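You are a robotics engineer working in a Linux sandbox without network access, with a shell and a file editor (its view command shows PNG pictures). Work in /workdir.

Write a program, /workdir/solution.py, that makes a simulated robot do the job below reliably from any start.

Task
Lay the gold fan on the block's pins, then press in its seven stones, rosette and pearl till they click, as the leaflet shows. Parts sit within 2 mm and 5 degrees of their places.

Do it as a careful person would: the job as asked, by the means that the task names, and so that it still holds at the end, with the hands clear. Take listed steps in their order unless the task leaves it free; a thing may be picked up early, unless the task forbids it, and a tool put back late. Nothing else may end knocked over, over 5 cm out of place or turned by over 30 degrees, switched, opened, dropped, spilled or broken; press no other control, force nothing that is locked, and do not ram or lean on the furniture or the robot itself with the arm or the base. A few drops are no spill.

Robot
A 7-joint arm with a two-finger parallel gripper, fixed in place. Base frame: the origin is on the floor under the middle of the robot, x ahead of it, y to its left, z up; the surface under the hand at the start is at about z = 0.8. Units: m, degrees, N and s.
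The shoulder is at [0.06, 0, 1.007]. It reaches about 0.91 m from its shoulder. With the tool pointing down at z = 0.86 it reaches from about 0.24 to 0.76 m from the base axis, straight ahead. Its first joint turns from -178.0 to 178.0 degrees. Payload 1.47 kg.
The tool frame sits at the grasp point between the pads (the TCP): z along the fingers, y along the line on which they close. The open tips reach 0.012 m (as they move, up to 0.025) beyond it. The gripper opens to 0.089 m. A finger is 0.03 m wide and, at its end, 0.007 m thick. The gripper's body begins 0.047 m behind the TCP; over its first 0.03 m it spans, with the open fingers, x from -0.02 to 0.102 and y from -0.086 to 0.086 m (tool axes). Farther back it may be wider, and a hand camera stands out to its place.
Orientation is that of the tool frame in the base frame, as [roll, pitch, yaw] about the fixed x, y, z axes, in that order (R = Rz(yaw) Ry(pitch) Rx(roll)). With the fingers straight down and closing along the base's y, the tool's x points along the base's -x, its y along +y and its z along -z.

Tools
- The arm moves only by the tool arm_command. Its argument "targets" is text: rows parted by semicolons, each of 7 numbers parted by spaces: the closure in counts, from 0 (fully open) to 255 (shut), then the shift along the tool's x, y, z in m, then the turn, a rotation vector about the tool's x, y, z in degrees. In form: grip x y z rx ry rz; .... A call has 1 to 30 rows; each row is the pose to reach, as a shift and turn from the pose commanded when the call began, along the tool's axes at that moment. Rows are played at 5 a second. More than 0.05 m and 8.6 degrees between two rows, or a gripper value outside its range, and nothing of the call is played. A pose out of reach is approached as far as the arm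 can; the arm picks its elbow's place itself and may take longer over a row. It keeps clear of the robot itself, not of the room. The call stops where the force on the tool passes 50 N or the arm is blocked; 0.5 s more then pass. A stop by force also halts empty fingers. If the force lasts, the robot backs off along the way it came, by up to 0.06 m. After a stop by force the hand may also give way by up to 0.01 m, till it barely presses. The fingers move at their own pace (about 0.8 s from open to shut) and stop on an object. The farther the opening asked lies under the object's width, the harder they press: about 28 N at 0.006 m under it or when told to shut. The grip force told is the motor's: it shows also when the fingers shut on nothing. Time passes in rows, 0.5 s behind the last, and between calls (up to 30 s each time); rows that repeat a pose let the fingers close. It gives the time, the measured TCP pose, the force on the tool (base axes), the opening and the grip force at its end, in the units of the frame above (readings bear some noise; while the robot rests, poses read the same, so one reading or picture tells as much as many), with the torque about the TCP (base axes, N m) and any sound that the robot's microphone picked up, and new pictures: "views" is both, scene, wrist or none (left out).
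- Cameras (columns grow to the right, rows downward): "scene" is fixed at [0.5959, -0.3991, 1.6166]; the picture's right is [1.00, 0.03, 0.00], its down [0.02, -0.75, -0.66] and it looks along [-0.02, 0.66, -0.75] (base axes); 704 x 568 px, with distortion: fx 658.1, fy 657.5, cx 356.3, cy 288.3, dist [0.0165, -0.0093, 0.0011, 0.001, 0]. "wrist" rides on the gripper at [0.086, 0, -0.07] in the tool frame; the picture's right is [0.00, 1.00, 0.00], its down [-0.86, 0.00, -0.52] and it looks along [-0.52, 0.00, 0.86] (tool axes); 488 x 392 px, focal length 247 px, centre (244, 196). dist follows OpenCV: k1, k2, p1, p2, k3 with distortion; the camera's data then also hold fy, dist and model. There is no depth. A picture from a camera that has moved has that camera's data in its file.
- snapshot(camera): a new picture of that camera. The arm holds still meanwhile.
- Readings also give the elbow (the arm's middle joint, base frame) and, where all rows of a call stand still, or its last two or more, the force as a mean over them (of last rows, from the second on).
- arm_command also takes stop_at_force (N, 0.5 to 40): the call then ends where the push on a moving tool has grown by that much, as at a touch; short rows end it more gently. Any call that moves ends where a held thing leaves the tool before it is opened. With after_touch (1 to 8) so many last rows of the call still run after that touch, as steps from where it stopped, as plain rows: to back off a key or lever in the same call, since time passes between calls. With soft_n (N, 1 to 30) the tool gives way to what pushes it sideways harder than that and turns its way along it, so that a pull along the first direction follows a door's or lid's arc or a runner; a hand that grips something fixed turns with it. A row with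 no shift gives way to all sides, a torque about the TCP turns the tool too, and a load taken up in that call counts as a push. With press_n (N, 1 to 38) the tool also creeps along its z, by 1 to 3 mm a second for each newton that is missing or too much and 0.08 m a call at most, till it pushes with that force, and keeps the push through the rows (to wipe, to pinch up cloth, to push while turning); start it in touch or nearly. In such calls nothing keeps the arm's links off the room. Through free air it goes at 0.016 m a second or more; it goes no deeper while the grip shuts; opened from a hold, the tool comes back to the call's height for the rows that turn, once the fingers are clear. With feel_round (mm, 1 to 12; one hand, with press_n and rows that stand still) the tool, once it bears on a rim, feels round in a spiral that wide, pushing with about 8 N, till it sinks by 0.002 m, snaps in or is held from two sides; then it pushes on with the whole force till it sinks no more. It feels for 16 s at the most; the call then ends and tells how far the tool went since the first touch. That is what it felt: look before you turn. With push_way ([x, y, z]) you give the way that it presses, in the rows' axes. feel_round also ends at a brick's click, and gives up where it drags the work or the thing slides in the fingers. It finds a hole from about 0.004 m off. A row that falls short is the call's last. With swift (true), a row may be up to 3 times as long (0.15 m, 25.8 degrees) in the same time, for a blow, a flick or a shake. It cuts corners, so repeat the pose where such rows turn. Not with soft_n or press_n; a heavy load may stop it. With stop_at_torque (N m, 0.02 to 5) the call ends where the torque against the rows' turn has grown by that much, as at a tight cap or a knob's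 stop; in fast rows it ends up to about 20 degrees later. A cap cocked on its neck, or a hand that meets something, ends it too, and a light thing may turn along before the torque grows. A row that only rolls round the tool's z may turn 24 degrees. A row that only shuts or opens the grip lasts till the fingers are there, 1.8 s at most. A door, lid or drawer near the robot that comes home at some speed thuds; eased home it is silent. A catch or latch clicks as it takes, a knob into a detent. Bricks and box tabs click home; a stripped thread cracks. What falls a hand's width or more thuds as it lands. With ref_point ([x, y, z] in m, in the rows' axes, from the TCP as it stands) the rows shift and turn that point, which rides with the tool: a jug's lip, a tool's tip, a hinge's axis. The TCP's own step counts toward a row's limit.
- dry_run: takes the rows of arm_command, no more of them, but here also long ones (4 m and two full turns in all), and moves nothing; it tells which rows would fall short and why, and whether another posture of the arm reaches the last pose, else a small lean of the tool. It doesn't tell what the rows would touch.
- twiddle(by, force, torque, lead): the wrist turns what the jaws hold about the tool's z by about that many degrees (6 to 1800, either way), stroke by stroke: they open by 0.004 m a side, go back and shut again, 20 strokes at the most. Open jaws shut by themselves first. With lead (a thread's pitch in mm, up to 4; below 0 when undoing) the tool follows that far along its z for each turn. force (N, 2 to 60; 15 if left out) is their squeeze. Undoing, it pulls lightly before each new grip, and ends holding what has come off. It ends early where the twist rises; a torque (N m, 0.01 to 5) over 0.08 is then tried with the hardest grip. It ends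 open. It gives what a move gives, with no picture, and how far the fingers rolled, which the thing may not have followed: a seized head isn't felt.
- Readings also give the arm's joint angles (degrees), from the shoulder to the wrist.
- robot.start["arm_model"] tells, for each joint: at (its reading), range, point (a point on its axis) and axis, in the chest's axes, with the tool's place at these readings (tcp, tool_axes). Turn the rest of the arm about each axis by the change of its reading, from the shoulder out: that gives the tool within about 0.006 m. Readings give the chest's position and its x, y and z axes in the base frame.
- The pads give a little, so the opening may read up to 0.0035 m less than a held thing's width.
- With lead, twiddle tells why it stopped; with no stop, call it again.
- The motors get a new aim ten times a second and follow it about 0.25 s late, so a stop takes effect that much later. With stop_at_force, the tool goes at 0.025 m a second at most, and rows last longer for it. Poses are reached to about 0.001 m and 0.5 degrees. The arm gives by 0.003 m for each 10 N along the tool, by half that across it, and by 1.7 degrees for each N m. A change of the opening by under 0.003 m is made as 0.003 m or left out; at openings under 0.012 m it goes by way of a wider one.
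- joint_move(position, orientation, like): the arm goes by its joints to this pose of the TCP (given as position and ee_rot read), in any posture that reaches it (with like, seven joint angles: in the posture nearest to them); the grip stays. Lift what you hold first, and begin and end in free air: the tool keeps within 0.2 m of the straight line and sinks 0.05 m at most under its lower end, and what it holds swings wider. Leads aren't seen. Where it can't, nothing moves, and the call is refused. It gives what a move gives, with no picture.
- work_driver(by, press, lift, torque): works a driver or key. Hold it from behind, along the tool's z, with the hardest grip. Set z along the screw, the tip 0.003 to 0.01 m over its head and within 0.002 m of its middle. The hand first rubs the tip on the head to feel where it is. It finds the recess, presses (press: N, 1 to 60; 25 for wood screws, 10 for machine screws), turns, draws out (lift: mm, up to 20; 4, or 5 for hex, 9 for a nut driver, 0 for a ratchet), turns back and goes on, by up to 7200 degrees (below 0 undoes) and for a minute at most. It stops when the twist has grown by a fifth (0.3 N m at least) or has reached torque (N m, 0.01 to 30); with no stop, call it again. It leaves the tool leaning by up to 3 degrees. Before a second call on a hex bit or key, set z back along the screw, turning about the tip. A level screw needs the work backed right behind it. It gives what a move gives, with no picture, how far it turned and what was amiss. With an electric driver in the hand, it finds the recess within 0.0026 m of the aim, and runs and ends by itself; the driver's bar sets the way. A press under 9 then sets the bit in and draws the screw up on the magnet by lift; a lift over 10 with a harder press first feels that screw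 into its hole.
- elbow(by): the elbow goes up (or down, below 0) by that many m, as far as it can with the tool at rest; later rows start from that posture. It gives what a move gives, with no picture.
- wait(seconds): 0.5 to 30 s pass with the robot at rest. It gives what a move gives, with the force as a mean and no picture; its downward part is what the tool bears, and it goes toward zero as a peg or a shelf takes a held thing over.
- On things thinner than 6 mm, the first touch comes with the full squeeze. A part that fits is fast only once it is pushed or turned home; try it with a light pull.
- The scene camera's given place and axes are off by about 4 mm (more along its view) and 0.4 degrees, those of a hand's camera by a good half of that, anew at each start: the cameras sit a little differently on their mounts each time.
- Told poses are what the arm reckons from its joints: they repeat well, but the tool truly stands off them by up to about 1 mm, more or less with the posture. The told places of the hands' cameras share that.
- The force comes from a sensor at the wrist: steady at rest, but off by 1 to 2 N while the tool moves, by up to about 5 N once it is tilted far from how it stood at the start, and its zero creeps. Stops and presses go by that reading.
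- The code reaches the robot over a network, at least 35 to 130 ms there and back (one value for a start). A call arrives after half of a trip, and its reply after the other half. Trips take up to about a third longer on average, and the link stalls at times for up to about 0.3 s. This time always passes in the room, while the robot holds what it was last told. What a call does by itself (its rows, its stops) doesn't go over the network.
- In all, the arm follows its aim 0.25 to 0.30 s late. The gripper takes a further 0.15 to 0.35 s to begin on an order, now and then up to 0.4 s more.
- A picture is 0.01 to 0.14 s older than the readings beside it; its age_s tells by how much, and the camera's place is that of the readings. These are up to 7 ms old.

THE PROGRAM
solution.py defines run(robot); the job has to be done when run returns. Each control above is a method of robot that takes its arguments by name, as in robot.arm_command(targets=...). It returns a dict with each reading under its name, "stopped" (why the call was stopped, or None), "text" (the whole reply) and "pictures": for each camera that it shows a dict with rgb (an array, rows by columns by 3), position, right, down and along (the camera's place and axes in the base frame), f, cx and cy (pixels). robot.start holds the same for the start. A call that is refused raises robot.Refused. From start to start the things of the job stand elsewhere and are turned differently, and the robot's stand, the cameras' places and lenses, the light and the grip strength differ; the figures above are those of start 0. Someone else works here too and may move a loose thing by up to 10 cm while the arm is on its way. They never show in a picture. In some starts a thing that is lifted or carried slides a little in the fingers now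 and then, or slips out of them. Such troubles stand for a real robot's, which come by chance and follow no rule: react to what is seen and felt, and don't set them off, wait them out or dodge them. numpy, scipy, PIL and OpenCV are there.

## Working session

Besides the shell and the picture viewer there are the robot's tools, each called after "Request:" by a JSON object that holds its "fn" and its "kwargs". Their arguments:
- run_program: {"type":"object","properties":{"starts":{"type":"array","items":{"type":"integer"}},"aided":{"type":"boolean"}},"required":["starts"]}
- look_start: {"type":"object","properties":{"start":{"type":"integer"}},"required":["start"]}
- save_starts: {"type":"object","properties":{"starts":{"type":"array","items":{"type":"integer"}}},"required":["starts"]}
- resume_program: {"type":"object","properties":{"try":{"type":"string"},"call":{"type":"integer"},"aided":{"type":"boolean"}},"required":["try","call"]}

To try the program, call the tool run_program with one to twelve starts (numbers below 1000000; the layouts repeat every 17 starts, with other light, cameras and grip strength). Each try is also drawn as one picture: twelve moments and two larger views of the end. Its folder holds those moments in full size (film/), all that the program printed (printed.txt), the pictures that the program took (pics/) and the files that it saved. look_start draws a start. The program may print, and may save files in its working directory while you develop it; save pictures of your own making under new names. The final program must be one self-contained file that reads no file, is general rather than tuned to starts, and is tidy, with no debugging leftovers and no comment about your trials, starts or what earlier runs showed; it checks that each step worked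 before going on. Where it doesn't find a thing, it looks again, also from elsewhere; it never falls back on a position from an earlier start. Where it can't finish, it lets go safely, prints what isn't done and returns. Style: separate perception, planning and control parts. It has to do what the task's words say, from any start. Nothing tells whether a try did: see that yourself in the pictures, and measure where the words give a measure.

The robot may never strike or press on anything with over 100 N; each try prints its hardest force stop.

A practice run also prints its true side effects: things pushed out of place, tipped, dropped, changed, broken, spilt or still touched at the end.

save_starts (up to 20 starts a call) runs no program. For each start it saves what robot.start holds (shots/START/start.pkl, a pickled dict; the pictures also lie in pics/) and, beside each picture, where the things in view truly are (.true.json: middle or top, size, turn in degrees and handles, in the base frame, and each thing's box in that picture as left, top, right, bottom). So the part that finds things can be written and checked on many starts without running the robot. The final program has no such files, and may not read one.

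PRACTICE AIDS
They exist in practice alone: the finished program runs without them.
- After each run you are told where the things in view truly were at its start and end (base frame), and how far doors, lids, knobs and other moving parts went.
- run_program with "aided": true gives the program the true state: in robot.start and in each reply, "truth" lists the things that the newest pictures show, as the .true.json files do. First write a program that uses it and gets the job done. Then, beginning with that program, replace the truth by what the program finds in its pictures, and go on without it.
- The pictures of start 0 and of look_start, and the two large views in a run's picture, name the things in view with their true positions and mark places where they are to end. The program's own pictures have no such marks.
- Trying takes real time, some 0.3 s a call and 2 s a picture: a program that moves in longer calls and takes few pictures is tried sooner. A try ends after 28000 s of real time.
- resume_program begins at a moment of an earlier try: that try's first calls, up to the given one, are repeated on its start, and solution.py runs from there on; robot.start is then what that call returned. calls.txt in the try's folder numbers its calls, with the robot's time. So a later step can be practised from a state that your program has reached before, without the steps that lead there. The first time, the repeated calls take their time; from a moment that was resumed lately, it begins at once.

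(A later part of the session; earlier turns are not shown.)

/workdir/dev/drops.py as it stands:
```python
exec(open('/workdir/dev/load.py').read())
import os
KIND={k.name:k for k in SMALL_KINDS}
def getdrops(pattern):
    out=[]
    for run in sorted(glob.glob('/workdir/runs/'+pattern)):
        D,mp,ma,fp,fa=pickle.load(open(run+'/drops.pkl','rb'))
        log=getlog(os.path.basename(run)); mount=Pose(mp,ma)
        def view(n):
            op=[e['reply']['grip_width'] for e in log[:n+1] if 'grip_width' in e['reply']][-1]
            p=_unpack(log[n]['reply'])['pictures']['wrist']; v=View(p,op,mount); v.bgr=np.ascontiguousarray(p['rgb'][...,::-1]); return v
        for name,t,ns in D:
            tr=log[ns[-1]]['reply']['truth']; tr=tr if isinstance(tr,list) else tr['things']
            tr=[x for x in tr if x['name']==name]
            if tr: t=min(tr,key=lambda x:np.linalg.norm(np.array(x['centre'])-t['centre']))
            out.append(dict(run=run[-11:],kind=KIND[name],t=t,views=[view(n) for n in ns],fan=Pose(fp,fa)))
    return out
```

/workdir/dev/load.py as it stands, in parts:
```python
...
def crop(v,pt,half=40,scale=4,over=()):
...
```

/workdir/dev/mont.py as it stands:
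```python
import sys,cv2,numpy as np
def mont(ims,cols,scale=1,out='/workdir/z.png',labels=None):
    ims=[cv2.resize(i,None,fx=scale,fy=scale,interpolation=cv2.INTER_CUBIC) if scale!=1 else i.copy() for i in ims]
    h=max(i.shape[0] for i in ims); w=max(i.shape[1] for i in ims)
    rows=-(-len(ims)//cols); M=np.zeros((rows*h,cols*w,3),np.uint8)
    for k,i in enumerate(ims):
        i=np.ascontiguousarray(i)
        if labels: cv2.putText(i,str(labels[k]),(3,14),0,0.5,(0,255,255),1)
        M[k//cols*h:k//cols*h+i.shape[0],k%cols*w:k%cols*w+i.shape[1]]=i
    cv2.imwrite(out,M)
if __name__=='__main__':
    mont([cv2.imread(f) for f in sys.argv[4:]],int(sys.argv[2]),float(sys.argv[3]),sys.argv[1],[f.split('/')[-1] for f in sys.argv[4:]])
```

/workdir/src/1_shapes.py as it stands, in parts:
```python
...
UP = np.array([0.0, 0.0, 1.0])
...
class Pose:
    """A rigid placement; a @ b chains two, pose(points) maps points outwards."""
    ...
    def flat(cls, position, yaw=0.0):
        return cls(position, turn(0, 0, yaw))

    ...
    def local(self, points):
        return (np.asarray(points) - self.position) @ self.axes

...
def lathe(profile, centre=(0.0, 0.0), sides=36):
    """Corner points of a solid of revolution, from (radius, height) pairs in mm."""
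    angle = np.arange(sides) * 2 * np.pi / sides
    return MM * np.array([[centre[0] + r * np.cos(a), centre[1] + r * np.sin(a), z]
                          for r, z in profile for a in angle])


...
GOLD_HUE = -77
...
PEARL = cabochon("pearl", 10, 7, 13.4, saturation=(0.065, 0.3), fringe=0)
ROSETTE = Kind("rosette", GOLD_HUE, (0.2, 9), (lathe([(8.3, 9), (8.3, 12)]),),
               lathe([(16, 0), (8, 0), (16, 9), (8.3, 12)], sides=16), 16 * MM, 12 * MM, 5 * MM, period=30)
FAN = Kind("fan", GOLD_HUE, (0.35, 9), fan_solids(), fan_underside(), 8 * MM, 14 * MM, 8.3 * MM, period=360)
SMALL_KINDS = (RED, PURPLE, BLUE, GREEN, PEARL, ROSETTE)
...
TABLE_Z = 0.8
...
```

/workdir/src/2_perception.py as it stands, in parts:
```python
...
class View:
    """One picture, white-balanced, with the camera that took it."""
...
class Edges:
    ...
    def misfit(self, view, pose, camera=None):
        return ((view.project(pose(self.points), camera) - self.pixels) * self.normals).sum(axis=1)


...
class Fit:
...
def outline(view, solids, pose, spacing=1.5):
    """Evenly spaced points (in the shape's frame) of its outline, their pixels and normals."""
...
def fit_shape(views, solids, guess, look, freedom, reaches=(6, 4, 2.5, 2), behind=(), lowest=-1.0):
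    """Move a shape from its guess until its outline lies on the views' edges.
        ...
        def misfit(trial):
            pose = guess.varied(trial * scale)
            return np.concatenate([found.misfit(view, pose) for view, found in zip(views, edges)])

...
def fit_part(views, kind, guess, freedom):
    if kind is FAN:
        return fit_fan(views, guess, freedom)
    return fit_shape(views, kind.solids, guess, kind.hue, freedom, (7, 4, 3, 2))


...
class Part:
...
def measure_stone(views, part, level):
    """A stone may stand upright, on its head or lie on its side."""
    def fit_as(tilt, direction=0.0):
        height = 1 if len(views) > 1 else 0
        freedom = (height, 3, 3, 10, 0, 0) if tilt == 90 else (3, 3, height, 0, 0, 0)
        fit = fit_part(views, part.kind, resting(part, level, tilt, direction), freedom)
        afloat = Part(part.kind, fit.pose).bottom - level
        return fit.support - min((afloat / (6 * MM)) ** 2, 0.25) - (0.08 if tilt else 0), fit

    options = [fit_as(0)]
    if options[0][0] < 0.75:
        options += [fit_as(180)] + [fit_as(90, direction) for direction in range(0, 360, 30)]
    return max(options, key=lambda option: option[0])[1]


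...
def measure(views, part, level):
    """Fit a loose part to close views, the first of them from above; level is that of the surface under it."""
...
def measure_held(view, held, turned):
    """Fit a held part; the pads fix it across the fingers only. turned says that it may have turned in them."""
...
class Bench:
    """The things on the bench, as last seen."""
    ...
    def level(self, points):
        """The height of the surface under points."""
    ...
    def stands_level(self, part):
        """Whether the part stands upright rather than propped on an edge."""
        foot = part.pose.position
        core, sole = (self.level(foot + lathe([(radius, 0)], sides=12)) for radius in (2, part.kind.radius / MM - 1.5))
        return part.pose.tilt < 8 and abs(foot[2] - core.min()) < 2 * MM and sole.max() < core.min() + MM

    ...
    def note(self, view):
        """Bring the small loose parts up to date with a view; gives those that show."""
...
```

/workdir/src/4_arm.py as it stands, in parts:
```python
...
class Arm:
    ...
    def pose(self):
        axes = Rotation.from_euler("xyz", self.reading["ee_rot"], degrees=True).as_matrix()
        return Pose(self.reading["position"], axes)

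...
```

```bash
cd /workdir; ls /tmp/cap*.pkl; cat > dev/t3.py <<'EOF'
exec(open('/workdir/dev/load.py').read())
import collections,time
KIND={k.name:k for k in SMALL_KINDS+(FAN,)}
def mk(raw):
    v=View(raw[0],raw[1]); v.camera=Pose(raw[2],raw[3]); v.bgr=np.ascontiguousarray(raw[0]['rgb'][...,::-1]); return v
caps=[c for f in sys.argv[1:] for c in pickle.load(open(f,'rb'))]
st=collections.defaultdict(list)
for c in caps:
    k=KIND[c['kind']]; vs=[mk(r) for r in c['views']]
    if c['what']=='loose':
        lv=0.803 if c['res'][2]>0.8015 else 0.8
        for n in (1,2):
            t=time.process_time()
            f=measure(vs[:n],Part(k,Pose(c['guess'],c['axes'])),lv)
            d=(f.pose.position-c['res'])*1000
            st[k.name,n].append([*d,f.pose.tilt,f.support,min(f.shares),time.process_time()-t])
            if f.pose.tilt>2 or np.linalg.norm(d)>1.5 or min(f.shares)<.4: print('ODD',c['run'],k.name,n,d,f.pose.tilt,f.support,f.shares)
    else:
        h=Part(k,Pose(c['guess'],c['axes'])); f=measure_held(vs[0],h,False)
        d=(vs[0].tool.local(f.pose.position)-c['guess'])*1000
        st[k.name,0].append([*d,f.pose.tilt,f.support,0,0])
for key in sorted(st):
    a=np.array(st[key]); print(key,len(a),'mean',a.mean(0),'sd',a.std(0)[:3],'minsup',a[:,4].min().round(2))
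EOF
(python3 dev/t3.py /tmp/cap1.pkl > /tmp/o1.txt 2>&1 &); python3 dev/t3.py /tmp/cap2.pkl /tmp/cap3.pkl; sleep 5; cat /tmp/o1.txt
```

```text
/tmp/cap1.pkl
/tmp/cap2.pkl
/tmp/cap3.pkl
ODD 019_start30 fan 2 [ 0.01 -0.01 -0.18] 0.251055032089076 0.5933456561922366 [np.float64(0.9868421052631579), np.float64(0.08860759493670886)]
ODD 019_start31 green stone 1 [ 0.6  -0.04  1.44] 0.0 0.7142857142857143 [np.float64(0.7142857142857143)]
ODD 019_start31 rosette 1 [-2.88 -0.6   6.16] 17.24653261958005 1.0 [np.float64(1.0)]
ODD 019_start31 rosette 1 [-3.15 -0.15  5.91] 20.146729778124108 1.0 [np.float64(1.0)]
ODD 019_start32 rosette 1 [-3.11  0.7   5.47] 16.795957383632953 1.0 [np.float64(1.0)]
ODD 019_start33 rosette 1 [-3.25  0.09  5.58] 18.838392828394255 1.0 [np.float64(1.0)]
ODD 018_start19 purple stone 1 [-0.06 -0.11  1.68] 0.0 0.9166666666666666 [np.float64(0.9166666666666666)]
ODD 018_start19 purple stone 2 [-0.15 -0.05  1.68] 0.0 0.9420289855072463 [np.float64(0.9444444444444444), np.float64(0.9393939393939394)]
ODD 018_start19 rosette 1 [-2.89 -0.41  4.99] 17.813400815372848 1.0 [np.float64(1.0)]
ODD 018_start19 rosette 1 [-3.09  0.15  5.31] 17.385273865106214 1.0 [np.float64(1.0)]
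ODD 018_start20 blue stone 2 [-0.15 -0.07  0.75] 0.0 0.49586776859504134 [np.float64(0.9230769230769231), np.float64(0.0)]
ODD 018_start20 rosette 1 [-3.32  0.4   5.69] 19.82158635215295 1.0 [np.float64(1.0)]
ODD 018_start20 rosette 2 [-0.02 -0.02 -1.81] 0.0 0.6296296296296297 [np.float64(0.47368421052631576), np.float64(0.8305084745762712)]
ODD 018_start22 rosette 1 [-2.91  0.63  4.56] 17.49314906163469 1.0 [np.float64(1.0)]
ODD 018_start22 rosette 2 [ 0.  -0.  -1.8] 0.0 0.6618705035971223 [np.float64(0.5128205128205128), np.float64(0.8524590163934426)]
ODD 018_start23 fan 2 [ 0.   -0.    0.38] 0.16541534191520005 0.5354166666666667 [np.float64(0.9884615384615385), np.float64(0.0)]
ODD 018_start23 green stone 1 [0.48 0.13 1.45] 0.0 0.7368421052631579 [np.float64(0.7368421052631579)]
ODD 018_start23 rosette 1 [-2.71  0.08  5.68] 17.334667737131824 1.0 [np.float64(1.0)]
('blue stone', 0) 14 mean [-0.17 -0.   -0.24  0.21  0.58  0.    0.  ] sd [0.19 0.03 0.05] minsup 0.5
('blue stone', 1) 17 mean [-0.12 -0.12  0.28  0.    0.92  0.92  0.07] sd [0.11 0.19 0.5 ] minsup 0.73
('blue stone', 2) 17 mean [-0.07 -0.06  0.28  0.    0.88  0.8   0.22] sd [0.09 0.14 0.5 ] minsup 0.5
('fan', 0) 8 mean [ 0.16 -0.07 -0.36  0.58  0.97  0.    0.  ] sd [0.34 0.14 0.4 ] minsup 0.96
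('fan', 1) 10 mean [ 0.02  0.02 -0.06  0.43  0.99  0.99  0.08] sd [0.1  0.08 0.28] minsup 0.94
('fan', 2) 10 mean [ 0.   -0.   -0.06  0.39  0.87  0.74  0.41] sd [0.   0.   0.28] minsup 0.54
('green stone', 0) 14 mean [-0.02 -0.01 -0.09  0.19  0.78  0.    0.  ] sd [0.15 0.07 0.1 ] minsup 0.59
('green stone', 1) 14 mean [0.2  0.05 0.97 0.   0.87 0.87 0.1 ] sd [0.19 0.1  0.26] minsup 0.71
('green stone', 2) 14 mean [ 0.08 -0.    0.97  0.    0.87  0.83  0.07] sd [0.07 0.05 0.26] minsup 0.76
('pearl', 0) 7 mean [-0.47  0.01 -0.19  0.26  0.53  0.    0.  ] sd [0.33 0.03 0.12] minsup 0.18
('pearl', 1) 8 mean [-0.16 -0.08 -0.09  0.    0.87  0.87  0.04] sd [0.05 0.04 0.17] minsup 0.75
('pearl', 2) 8 mean [-0.14 -0.05 -0.09  0.    0.8   0.71  0.44] sd [0.04 0.05 0.17] minsup 0.61
('purple stone', 0) 14 mean [ 0.13  0.01 -0.18  0.21  0.6   0.    0.  ] sd [0.24 0.05 0.06] minsup 0.43
('purple stone', 1) 15 mean [-0.08 -0.09  0.87  0.    0.93  0.93  0.04] sd [0.11 0.07 0.34] minsup 0.86
('purple stone', 2) 15 mean [-0.05 -0.06  0.87  0.    0.89  0.84  0.07] sd [0.1  0.06 0.34] minsup 0.8
('red stone', 0) 7 mean [-0.04  0.01 -0.27  0.24  0.67  0.    0.  ] sd [0.49 0.08 0.13] minsup 0.48
('red stone', 1) 26 mean [-0.05 -0.05  0.57  0.    0.94  0.94  0.04] sd [0.08 0.09 0.43] minsup 0.89
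('red stone', 2) 26 mean [ 0.03 -0.03  0.57  0.    0.91  0.86  0.08] sd [0.05 0.06 0.43] minsup 0.83
('rosette', 0) 7 mean [-0.85 -0.01 -0.54  0.2   0.69  0.    0.  ] sd [0.21 0.09 0.08] minsup 0.51
('rosette', 1) 9 mean [-3.04  0.1   5.48 18.1   1.    1.    0.33] sd [0.19 0.42 0.45] minsup 1.0
('rosette', 2) 9 mean [ 0.02  0.   -1.05  0.    0.63  0.48  0.14] sd [0.04 0.03 0.87] minsup 0.54
ODD 019_start18 rosette 1 [-3.39  0.08  6.05] 20.19506993588946 1.0 [np.float64(1.0)]
ODD 019_start18 rosette 1 [-3.09  0.01  6.45] 18.240441284838436 1.0 [np.float64(1.0)]
ODD 019_start21 green stone 1 [ 0.12 -0.09  1.61] 0.0 0.8793103448275862 [np.float64(0.8793103448275862)]
ODD 019_start21 green stone 2 [ 0.02 -0.01  1.61] 0.0 0.8715596330275229 [np.float64(0.9310344827586207), np.float64(0.803921568627451)]
ODD 019_start21 rosette 1 [-3.31 -0.11  5.35] 20.53638923311438 1.0 [np.float64(1.0)]
ODD 019_start21 pearl 1 [ 0.2  -0.15 13.89] 180.0 0.8382352941176471 [np.float64(0.8382352941176471)]
ODD 019_start24 rosette 1 [-3.09  0.3   5.65] 18.080659214253274 1.0 [np.float64(1.0)]
ODD 019_start25 blue stone 1 [ 0.32 -0.2  15.16] 180.0 0.875 [np.float64(0.875)]
ODD 019_start25 rosette 1 [-3.47 -0.23  5.43] 19.651510441066023 1.0 [np.float64(1.0)]
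ODD 019_start26 rosette 1 [-2.88  0.75  5.15] 17.701346709058548 1.0 [np.float64(1.0)]
ODD 019_start27 rosette 1 [-3.06 -0.14  5.31] 19.51624887200425 1.0 [np.float64(1.0)]
ODD 019_start28 rosette 1 [-2.56  0.3   5.12] 15.908142651547049 1.0 [np.float64(1.0)]
ODD 019_start29 purple stone 1 [-0.06 -0.15  2.07] 0.0 0.9736842105263158 [np.float64(0.9736842105263158)]
ODD 019_start29 purple stone 2 [-0.16 -0.06  2.07] 0.0 0.8014705882352942 [np.float64(0.8947368421052632), np.float64(0.6833333333333333)]
ODD 019_start29 rosette 1 [-3.18 -0.04  5.07] 17.88315860630028 1.0 [np.float64(1.0)]
('blue stone', 0) 16 mean [-0.12  0.03 -0.25  0.19  0.68  0.    0.  ] sd [0.17 0.03 0.07] minsup 0.53
('blue stone', 1) 17 mean [-0.1  -0.11  1.45 10.59  0.94  0.94  0.06] sd [0.14 0.1  3.44] minsup 0.85
('blue stone', 2) 17 mean [-0.08 -0.09  0.58  0.    0.91  0.88  0.07] sd [0.09 0.06 0.29] minsup 0.76
('fan', 0) 8 mean [ 0.21 -0.01 -0.14  0.73  0.96  0.    0.  ] sd [0.16 0.2  0.72] minsup 0.89
('fan', 1) 9 mean [-0.01 -0.11 -0.18  0.53  0.99  0.99  0.08] sd [0.1  0.12 0.31] minsup 0.99
('fan', 2) 9 mean [ 0.    0.   -0.18  0.53  0.94  0.91  0.14] sd [0.01 0.   0.31] minsup 0.87
('green stone', 0) 16 mean [-0.22  0.03 -0.11  0.18  0.79  0.    0.  ] sd [0.24 0.05 0.09] minsup 0.58
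('green stone', 1) 17 mean [0.1  0.02 0.82 0.   0.87 0.87 0.06] sd [0.17 0.15 0.64] minsup 0.71
('green stone', 2) 17 mean [ 0.03 -0.03  0.82  0.    0.82  0.76  0.31] sd [0.12 0.07 0.64] minsup 0.65
('pearl', 0) 8 mean [-0.52  0.01 -0.2   0.16  0.7   0.    0.  ] sd [0.23 0.05 0.08] minsup 0.3
('pearl', 1) 8 mean [-0.1  -0.05  1.76 22.5   0.79  0.79  0.24] sd [0.12 0.08 4.6 ] minsup 0.68
('pearl', 2) 8 mean [-0.15 -0.01  0.09  0.    0.73  0.68  0.57] sd [0.04 0.07 0.39] minsup 0.6
('purple stone', 0) 16 mean [ 0.06  0.04 -0.24  0.21  0.65  0.    0.  ] sd [0.16 0.04 0.08] minsup 0.55
('purple stone', 1) 19 mean [-0.06 -0.05  0.62  0.    0.91  0.91  0.04] sd [0.13 0.23 0.89] minsup 0.76
('purple stone', 2) 19 mean [-0.03 -0.03  0.62  0.    0.85  0.8   0.12] sd [0.1  0.17 0.89] minsup 0.6
('red stone', 0) 8 mean [-0.16  0.05 -0.38  0.25  0.79  0.    0.  ] sd [0.26 0.06 0.06] minsup 0.65
('red stone', 1) 10 mean [-0.03 -0.05  0.99  0.    0.96  0.96  0.04] sd [0.15 0.09 0.22] minsup 0.84
('red stone', 2) 10 mean [-0.   -0.04  0.99  0.    0.92  0.86  0.18] sd [0.13 0.08 0.22] minsup 0.68
('rosette', 0) 8 mean [-0.92  0.05 -0.54  0.23  0.77  0.    0.  ] sd [0.22 0.09 0.12] minsup 0.67
('rosette', 1) 9 mean [-3.11  0.1   5.51 18.63  1.    1.    0.35] sd [0.26 0.29 0.44] minsup 1.0
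('rosette', 2) 9 mean [ 0.    0.   -1.27  0.    0.64  0.46  0.16] sd [0.   0.   0.16] minsup 0.54
```

```bash
cd /workdir; cat > dev/t4.py <<'EOF'
exec(open('/workdir/dev/load.py').read())
KIND={k.name:k for k in SMALL_KINDS+(FAN,)}
def mk(raw):
    v=View(raw[0],raw[1]); v.camera=Pose(raw[2],raw[3]); v.bgr=np.ascontiguousarray(raw[0]['rgb'][...,::-1]); return v
caps=[c for f in ('/tmp/cap1.pkl','/tmp/cap2.pkl','/tmp/cap3.pkl') for c in pickle.load(open(f,'rb'))]
EOF
cat > /tmp/a.py <<'EOF'
exec(open('/workdir/dev/t4.py').read())
ims=[]
for c in [c for c in caps if c['kind']=='rosette' and c['what']=='loose'][2:14:3]:
    vs=[mk(r) for r in c['views']]
    lv=0.803 if c['res'][2]>0.8025 else 0.8
    print(c['res'])
    p=Pose((*c['res'][:2],.803))
    for v in vs:
        f=fit_part([v],ROSETTE,p,(.01,.01,0,0,0,0))
        ims.append(crop(v,p(UP*.01),40,5,[(outline(v,ROSETTE.solids,p)[1],(255,0,0)),(f.edges[0].pixels,(0,0,255))]))
mont(ims,cols=4)
EOF
python3 /tmp/a.py; cat shots/0/pics/*wrist*.true.json | python3 -c "
import json,sys
d=json.load(sys.stdin); d=d if isinstance(d,list) else d['things']
for t in d: print(t)" | head -20
```

```text
[0.55 0.18 0.8 ]
[0.53 0.25 0.8 ]
[ 0.71 -0.02  0.8 ]
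[0.35 0.34 0.8 ]
{'name': 'fan setting', 'centre': [0.453, 0.337, 0.807], 'size': [0.13, 0.078, 0.014], 'yaw': 142.0, 'tilt': 0, 'foot_top_z': [0.8, 0.814], 'box': [255, 120, 332, 194]}
{'name': 'green stone', 'centre': [0.533, 0.274, 0.807], 'size': [0.013, 0.013, 0.014], 'yaw': 145.0, 'tilt': 0, 'foot_top_z': [0.8, 0.814], 'box': [238, 194, 246, 204]}
{'name': 'blue stone', 'centre': [0.71, 0.008, 0.809], 'size': [0.015, 0.015, 0.015], 'yaw': 30.0, 'tilt': 16, 'foot_top_z': [0.799, 0.819]}
{'name': 'purple stone', 'centre': [0.526, 0.164, 0.808], 'size': [0.017, 0.017, 0.015], 'yaw': 24.0, 'tilt': 0, 'foot_top_z': [0.8, 0.815], 'box': [170, 190, 181, 202]}
{'name': 'red stone', 'centre': [0.547, 0.24, 0.808], 'size': [0.019, 0.019, 0.016], 'yaw': 131.0, 'tilt': 0, 'foot_top_z': [0.8, 0.816], 'box': [216, 200, 228, 213]}
{'name': 'purple stone', 'centre': [0.668, 0.07, 0.811], 'size': [0.017, 0.017, 0.015], 'yaw': 106.0, 'tilt': 0, 'foot_top_z': [0.803, 0.818]}
{'name': 'blue stone', 'centre': [0.702, 0.145, 0.81], 'size': [0.015, 0.015, 0.015], 'yaw': 46.0, 'tilt': 0, 'foot_top_z': [0.803, 0.818], 'box': [174, 267, 182, 276]}
{'name': 'green stone', 'centre': [0.734, -0.03, 0.807], 'size': [0.013, 0.013, 0.014], 'yaw': -108.0, 'tilt': 0, 'foot_top_z': [0.8, 0.814]}
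{'name': 'rosette', 'centre': [0.727, 0.081, 0.809], 'size': [0.032, 0.032, 0.012], 'yaw': 105.0, 'tilt': 0, 'foot_top_z': [0.803, 0.815], 'box': [146, 272, 158, 286]}
{'name': 'pearl', 'centre': [0.663, 0.16, 0.81], 'size': [0.014, 0.014, 0.013], 'yaw': -28.0, 'tilt': 0, 'foot_top_z': [0.803, 0.816], 'box': [179, 253, 187, 262]}
```

View /workdir/z.png

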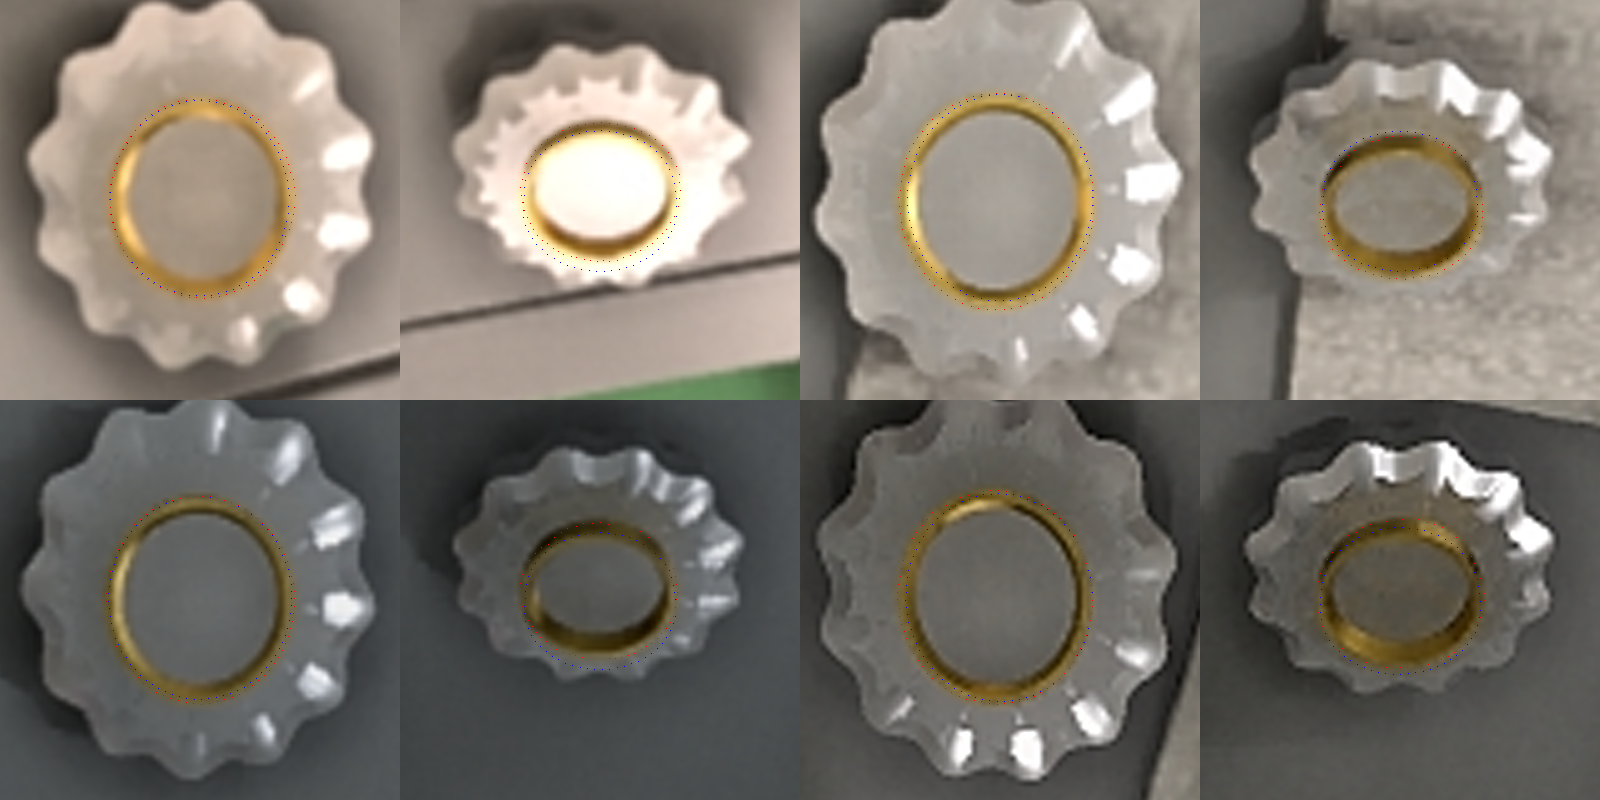

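```bash
cd /workdir; cat > /tmp/a.py <<'EOF'
exec(open('/workdir/dev/t4.py').read())
R=[(c,[mk(r) for r in c['views']]) for c in caps if c['kind']=='rosette' and c['what']=='loose']
H=[(c,[mk(r) for r in c['views']]) for c in caps if c['kind']=='rosette' and c['what']=='held']
print([round(c['res'][2]*1000,1) for c,_ in R])
for r,z0,z1,rt in [(8.3,9,12,8.3),(8.6,9,12,8.6),(8.8,9,12,8.8),(9,9,12,9),(8.8,9.5,12,8.8),(8.8,10,12,8.8),(8.8,9,12,8.4),(9,9,12,8.5),(9,10,12,8.5)]:
    sol=(lathe([(r,z0),(rt,z1)]),)
    a=[]
    for c,vs in R:
        lv=0.803 if c['res'][2]>0.803 else 0.8
        p=Pose((*c['res'][:2],lv))
        f1=fit_shape(vs[:1],sol,p,GOLD_HUE,(3,3,0,0,0,0),(7,4,3,2))
        f2=fit_shape(vs,sol,p,GOLD_HUE,(3,3,1,0,0,0),(7,4,3,2))
        a.append([f1.support,*f2.shares,(f2.pose.position[2]-lv)*1000,f1.edges[0].misfit(vs[0],f1.pose).mean()])
    b=[]
    for c,vs in H:
        v=vs[0]; g=v.tool@Pose(c['guess'],c['axes'])
        f=fit_shape(vs,sol,Pose.flat(g.position,v.tool.yaw),GOLD_HUE,(1.0,.3,.6,0,0,0),(7,4,3,2))
        b.append([f.support,*(v.tool.local(f.pose.position)-c['guess'])*1000])
    print(r,z0,z1,rt,np.mean(a,0),np.min(a,0)[:3],np.mean(b,0))
EOF
python3 /tmp/a.py
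```

```text
[np.float64(801.3), np.float64(803.9), np.float64(801.2), np.float64(804.4), np.float64(804.3), np.float64(804.2), np.float64(804.4), np.float64(801.5), np.float64(801.2), np.float64(803.5), np.float64(804.3), np.float64(801.8), np.float64(804.3), np.float64(801.5), np.float64(801.3), np.float64(804.8), np.float64(804.8), np.float64(801.2)]
8.3 9 12 8.3 [ 0.41  0.47  0.85  1.37 -0.91] [0.35 0.41 0.63] [ 0.73 -0.89  0.02 -0.54]
8.6 9 12 8.6 [ 1.    0.99  0.94  0.82 -0.31] [0.96 0.9  0.79] [ 0.81 -1.01  0.02 -0.25]
8.8 9 12 8.8 [1.   1.   0.73 0.2  0.12] [1.   0.99 0.61] [ 0.7  -1.16  0.03  0.02]
9 9 12 9 [ 0.68  0.68  0.61 -0.42  0.53] [0.56 0.55 0.49] [ 0.55 -1.04  0.02  0.13]
8.8 9.5 12 8.8 [1.   1.   0.87 0.22 0.11] [1.   1.   0.67] [ 0.79 -0.98  0.03 -0.05]
8.8 10 12 8.8 [1.   1.   0.97 0.16 0.1 ] [1.   1.   0.86] [ 0.83 -0.8   0.03 -0.13]
8.8 9 12 8.4 [ 0.99  0.99  0.92  0.91 -0.31] [0.9  0.87 0.83] [ 0.77 -1.21  0.02 -0.33]
9 9 12 8.5 [1.   1.   0.73 0.4  0.06] [1.   0.99 0.56] [ 0.69 -1.4   0.03 -0.18]
9 10 12 8.5 [1.   0.99 0.94 0.28 0.19] [1.   0.94 0.77] [ 0.81 -1.02  0.03 -0.29]
```

```bash
cd /workdir; grep -n "def approach" -A32 dev/src_v1/5_job.py; cat > /tmp/a.py <<'EOF'
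exec(open('/workdir/dev/t4.py').read())
H=[(c,[mk(r) for r in c['views']]) for c in caps if c['kind']in('rosette','pearl') and c['what']=='held']
ims=[]
for c,vs in H[:12]:
    sol=(lathe([(8.75,10),(8.75,12)]),) if c['kind']=='rosette' else PEARL.solids
    v=vs[0]; g=v.tool@Pose(c['guess'],c['axes'])
    f=fit_shape(vs,sol,Pose.flat(g.position,v.tool.yaw),KIND[c['kind']].hue,(1.0,.3,.6,0,0,0),(7,4,3,2))
    print(c['kind'],c['guess']*1000,(v.tool.local(f.pose.position)-c['guess'])*1000)
    ims.append(crop(v,g(UP*.01),32,6,[(outline(v,sol,g)[1],(255,0,0)),(f.edges[0].pixels,(0,0,255))]))
mont(ims,cols=4)
EOF
python3 /tmp/a.py
```

```text
121:    def approach(self, part, place):
122-        """Measure a part from two sides and stop over it: (grasp, whether it is direct, last view)."""
123-        kind, bench = part.kind, self.bench
124-        self.last_seen = part.pose.position
125-        grasp, direct = self.choose_grasp(part, place)
126-        self.arm.set_opening(grasp.opening)
127-        if kind is FAN:
128-            first = self.look_at(part.pose((0, 0.025, 0)), (0.17, 0.22), grasp.tool.yaw, 0.06)
129-        else:
130-            first = self.look_at(part.pose.position, (0.14, 0.18, 0.24), grasp.tool.yaw, 0.015)
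131-        if part not in ([bench.note_fan(first)] if kind is FAN else bench.note(first)):
132-            bench.forget(part)
133-            raise Trouble(f"the {kind.name} is not where it was")
134-        part.pose = measure([first], part).pose
135-        for _ in range(3):
136-            grasp, direct = self.choose_grasp(part, place, near=self.arm.pose)
137-            self.go(grasp.tool.shifted(UP * 0.025))
138-            view = self.arm.look()
139-            bench.note(view)
140-            fit = measure([first, view], part)
141-            dbg(kind.name, Q(fit.pose), fit.support, fit.count, 'level', bench.level(fit.pose.position) * 1000)
142-            if min(fit.shares) < 0.3:
143-                bench.forget(part)
144-                raise Trouble(f"the {kind.name} is not where it was")
145-            part.pose = fit.pose
146-            if part.pose.position[2] < bench.level(part.pose.position) + 3.5 * MM:
147-                part.pose.position[2] = bench.level(part.pose.position)
148-            grasp, direct = self.choose_grasp(part, place, near=view.tool)
149-            if abs(wrap(grasp.tool.yaw - view.tool.yaw)) < 20:
150-                break
151-        else:
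152-            self.go(grasp.tool.shifted(UP * 0.025))
153-        return grasp, direct
rosette [ 0.72  0.   27.  ] [-0.78 -0.09 -0.16]
pearl [ 0.59  0.   30.49] [-0.25 -0.07 -0.13]
rosette [ 7.89  0.   26.41] [-0.69  0.2  -0.25]
pearl [10.3   0.   30.63] [-0.16  0.11 -0.08]
rosette [-0.18  0.   27.02] [-1.12  0.13 -0.14]
pearl [ 0.02  0.   30.44] [-0.44 -0.03 -0.17]
rosette [ 0.6   0.   26.82] [-1.13  0.06 -0.17]
pearl [ 0.28  0.   30.58] [-0.58  0.04 -0.21]
rosette [ 0.24  0.   27.  ] [-0.71  0.11 -0.34]
pearl [-4.31  0.   29.77] [-0.62  0.04 -0.32]
rosette [-0.16  0.   26.19] [-0.84  0.03 -0.28]
pearl [-0.45  0.   30.31] [-0.85  0.02 -0.28]
```

View /workdir/z.png

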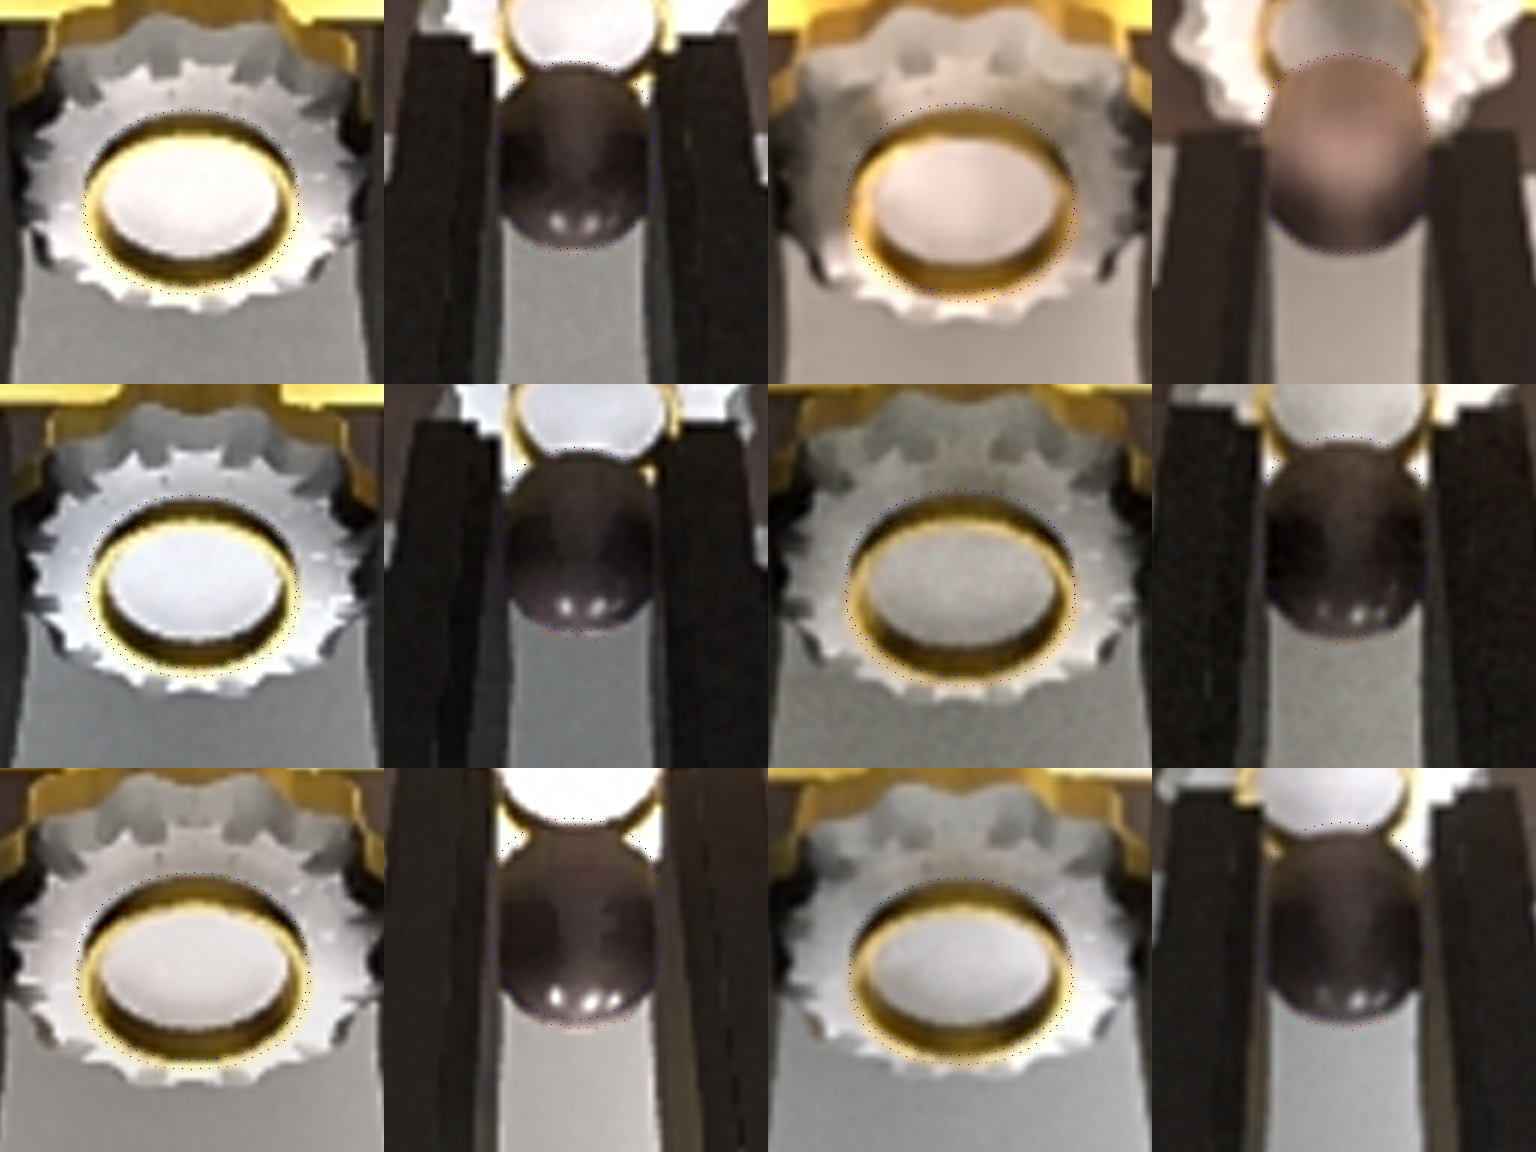

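```bash
cd /workdir; cat > /tmp/a.py <<'EOF'
exec(open('/workdir/dev/t4.py').read())
R=[(c,[mk(r) for r in c['views']]) for c in caps if c['kind']=='rosette' and c['what']=='loose']
H=[(c,[mk(r) for r in c['views']]) for c in caps if c['kind']=='rosette' and c['what']=='held']
for r,z0,z1,rt in [(8.75,10,12,8.75),(8.75,10.5,12,8.75),(8.75,11,12,8.75),(8.75,10.5,12.3,8.75),(8.7,10.7,12.2,8.7)]:
    sol=(lathe([(r,z0),(rt,z1)]),)
    a=[]
    for c,vs in R:
        lv=0.803 if c['res'][2]>0.803 else 0.8
        p=Pose((*c['res'][:2],lv))
        f1=fit_shape(vs[:1],sol,p,GOLD_HUE,(3,3,0,0,0,0),(7,4,3,2))
        f2=fit_shape(vs,sol,p,GOLD_HUE,(3,3,1,0,0,0),(7,4,3,2))
        a.append([f1.support,*f2.shares,(f2.pose.position[2]-lv)*1000,f1.edges[0].misfit(vs[0],f1.pose).mean(),*((f2.pose.position-f1.pose.position)@vs[1].tool.axes[:,:1]*1000)])
    b=[]
    for c,vs in H:
        v=vs[0]; g=v.tool@Pose(c['guess'],c['axes'])
        f=fit_shape(vs,sol,Pose.flat(g.position,v.tool.yaw),GOLD_HUE,(1.0,.3,.6,0,0,0),(7,4,3,2))
        b.append([f.support,*(v.tool.local(f.pose.position)-c['guess'])*1000])
    print(r,z0,z1,rt,np.mean(a,0),np.min(a,0)[:3],np.mean(b,0))
EOF
python3 /tmp/a.py
```

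```text
8.75 10 12 8.75 [ 1.    1.    0.96  0.27 -0.01  0.01] [1.   1.   0.82] [ 0.84 -0.77  0.03 -0.21]
8.75 10.5 12 8.75 [ 1.    1.    0.92  0.15 -0.02  0.01] [1.   1.   0.73] [ 0.84 -0.66  0.03 -0.27]
8.75 11 12 8.75 [ 1.    1.    0.83  0.07 -0.03  0.01] [1.   1.   0.62] [ 0.84 -0.45  0.03 -0.37]
8.75 10.5 12.3 8.75 [ 1.    1.    0.96 -0.05  0.03 -0.01] [1.   1.   0.78] [ 0.83 -0.54  0.03 -0.11]
8.7 10.7 12.2 8.7 [ 1.    1.    0.9   0.1  -0.1   0.02] [1.   1.   0.69] [ 0.85 -0.47  0.03 -0.28]
```

```bash
cd /workdir; python3 - <<'EOF'
import re
p='src/1_shapes.py'; s=open(p).read()
s=s.replace("(lathe([(8.3, 9), (8.3, 12)]),),","(lathe([(8.75, 10.5), (8.75, 12.3)]),),").replace("(16, 9), (8.3, 12)], sides=16)","(16, 9), (8.75, 12)], sides=16)")
open(p,'w').write(s)
p='src/2_perception.py'; s=open(p).read()
s=s.replace("options += [fit_as(180)] + [fit_as(90, direction) for direction in range(0, 360, 30)]","options += [fit_as(90, direction) for direction in range(0, 360, 30)]\n        options += [fit_as(180)] if len(views) > 1 else []")
open(p,'w').write(s)
EOF
(python3 dev/t3.py /tmp/cap1.pkl /tmp/cap2.pkl /tmp/cap3.pkl > /tmp/o1.txt 2>&1 &)
cat > dev/t5.py <<'EOF'
exec(open('/workdir/dev/drops.py').read())
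D=getdrops('020_*')+getdrops('021_*') if glob.glob('/workdir/runs/021_*/drops.pkl') else getdrops('020_*')
for i,d in enumerate(D):
    k,t,vs,fan=d['kind'],d['t'],d['views'],d['fan']
    b=Bench(Pose.flat(fan.position,fan.yaw)); b.seated=[Part(FAN,fan)]
    seen=[p for p in b.note(vs[0]) if p.kind is k and np.linalg.norm((p.pose.position-t['centre'])[:2])<.012]
    s='%2d %s %-12s tilt %3d z %.0f'%(i,d['run'],k.name,t['tilt'],t['centre'][2]*1000)
    if not seen: print(s,'NOT SPOTTED'); continue
    p=seen[0]; lv=b.level(p.grip_point)
    if lv==TABLE_Z and t['foot_top_z'][0]>.802: lv=.803
    s+=' lv %.0f foot %.0f'%(lv*1000,t['foot_top_z'][0]*1000)
    for n in (1,2):
        f=measure(vs[:n],p,lv); p.pose=f.pose
        s+=' | tilt %3.0f err %s sh %s'%(f.pose.tilt,((f.pose(UP*k.height/2)-t['centre'])*1000).round(1),np.round(f.shares,2))
    print(s, b.stands_level(p))
EOF
python3 dev/t5.py; sleep 30; cat /tmp/o1.txt
```

```text
Traceback (most recent call last):
  File "/workdir/dev/t5.py", line 6, in <module>
    seen=[p for p in b.note(vs[0]) if p.kind is k and np.linalg.norm((p.pose.position-t['centre'])[:2])<.012]
                     ~~~~~~^^^^^^^
  File "<string>", line 801, in note
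  File "<string>", line 782, in covers
TypeError: 'NoneType' object is not callable
```

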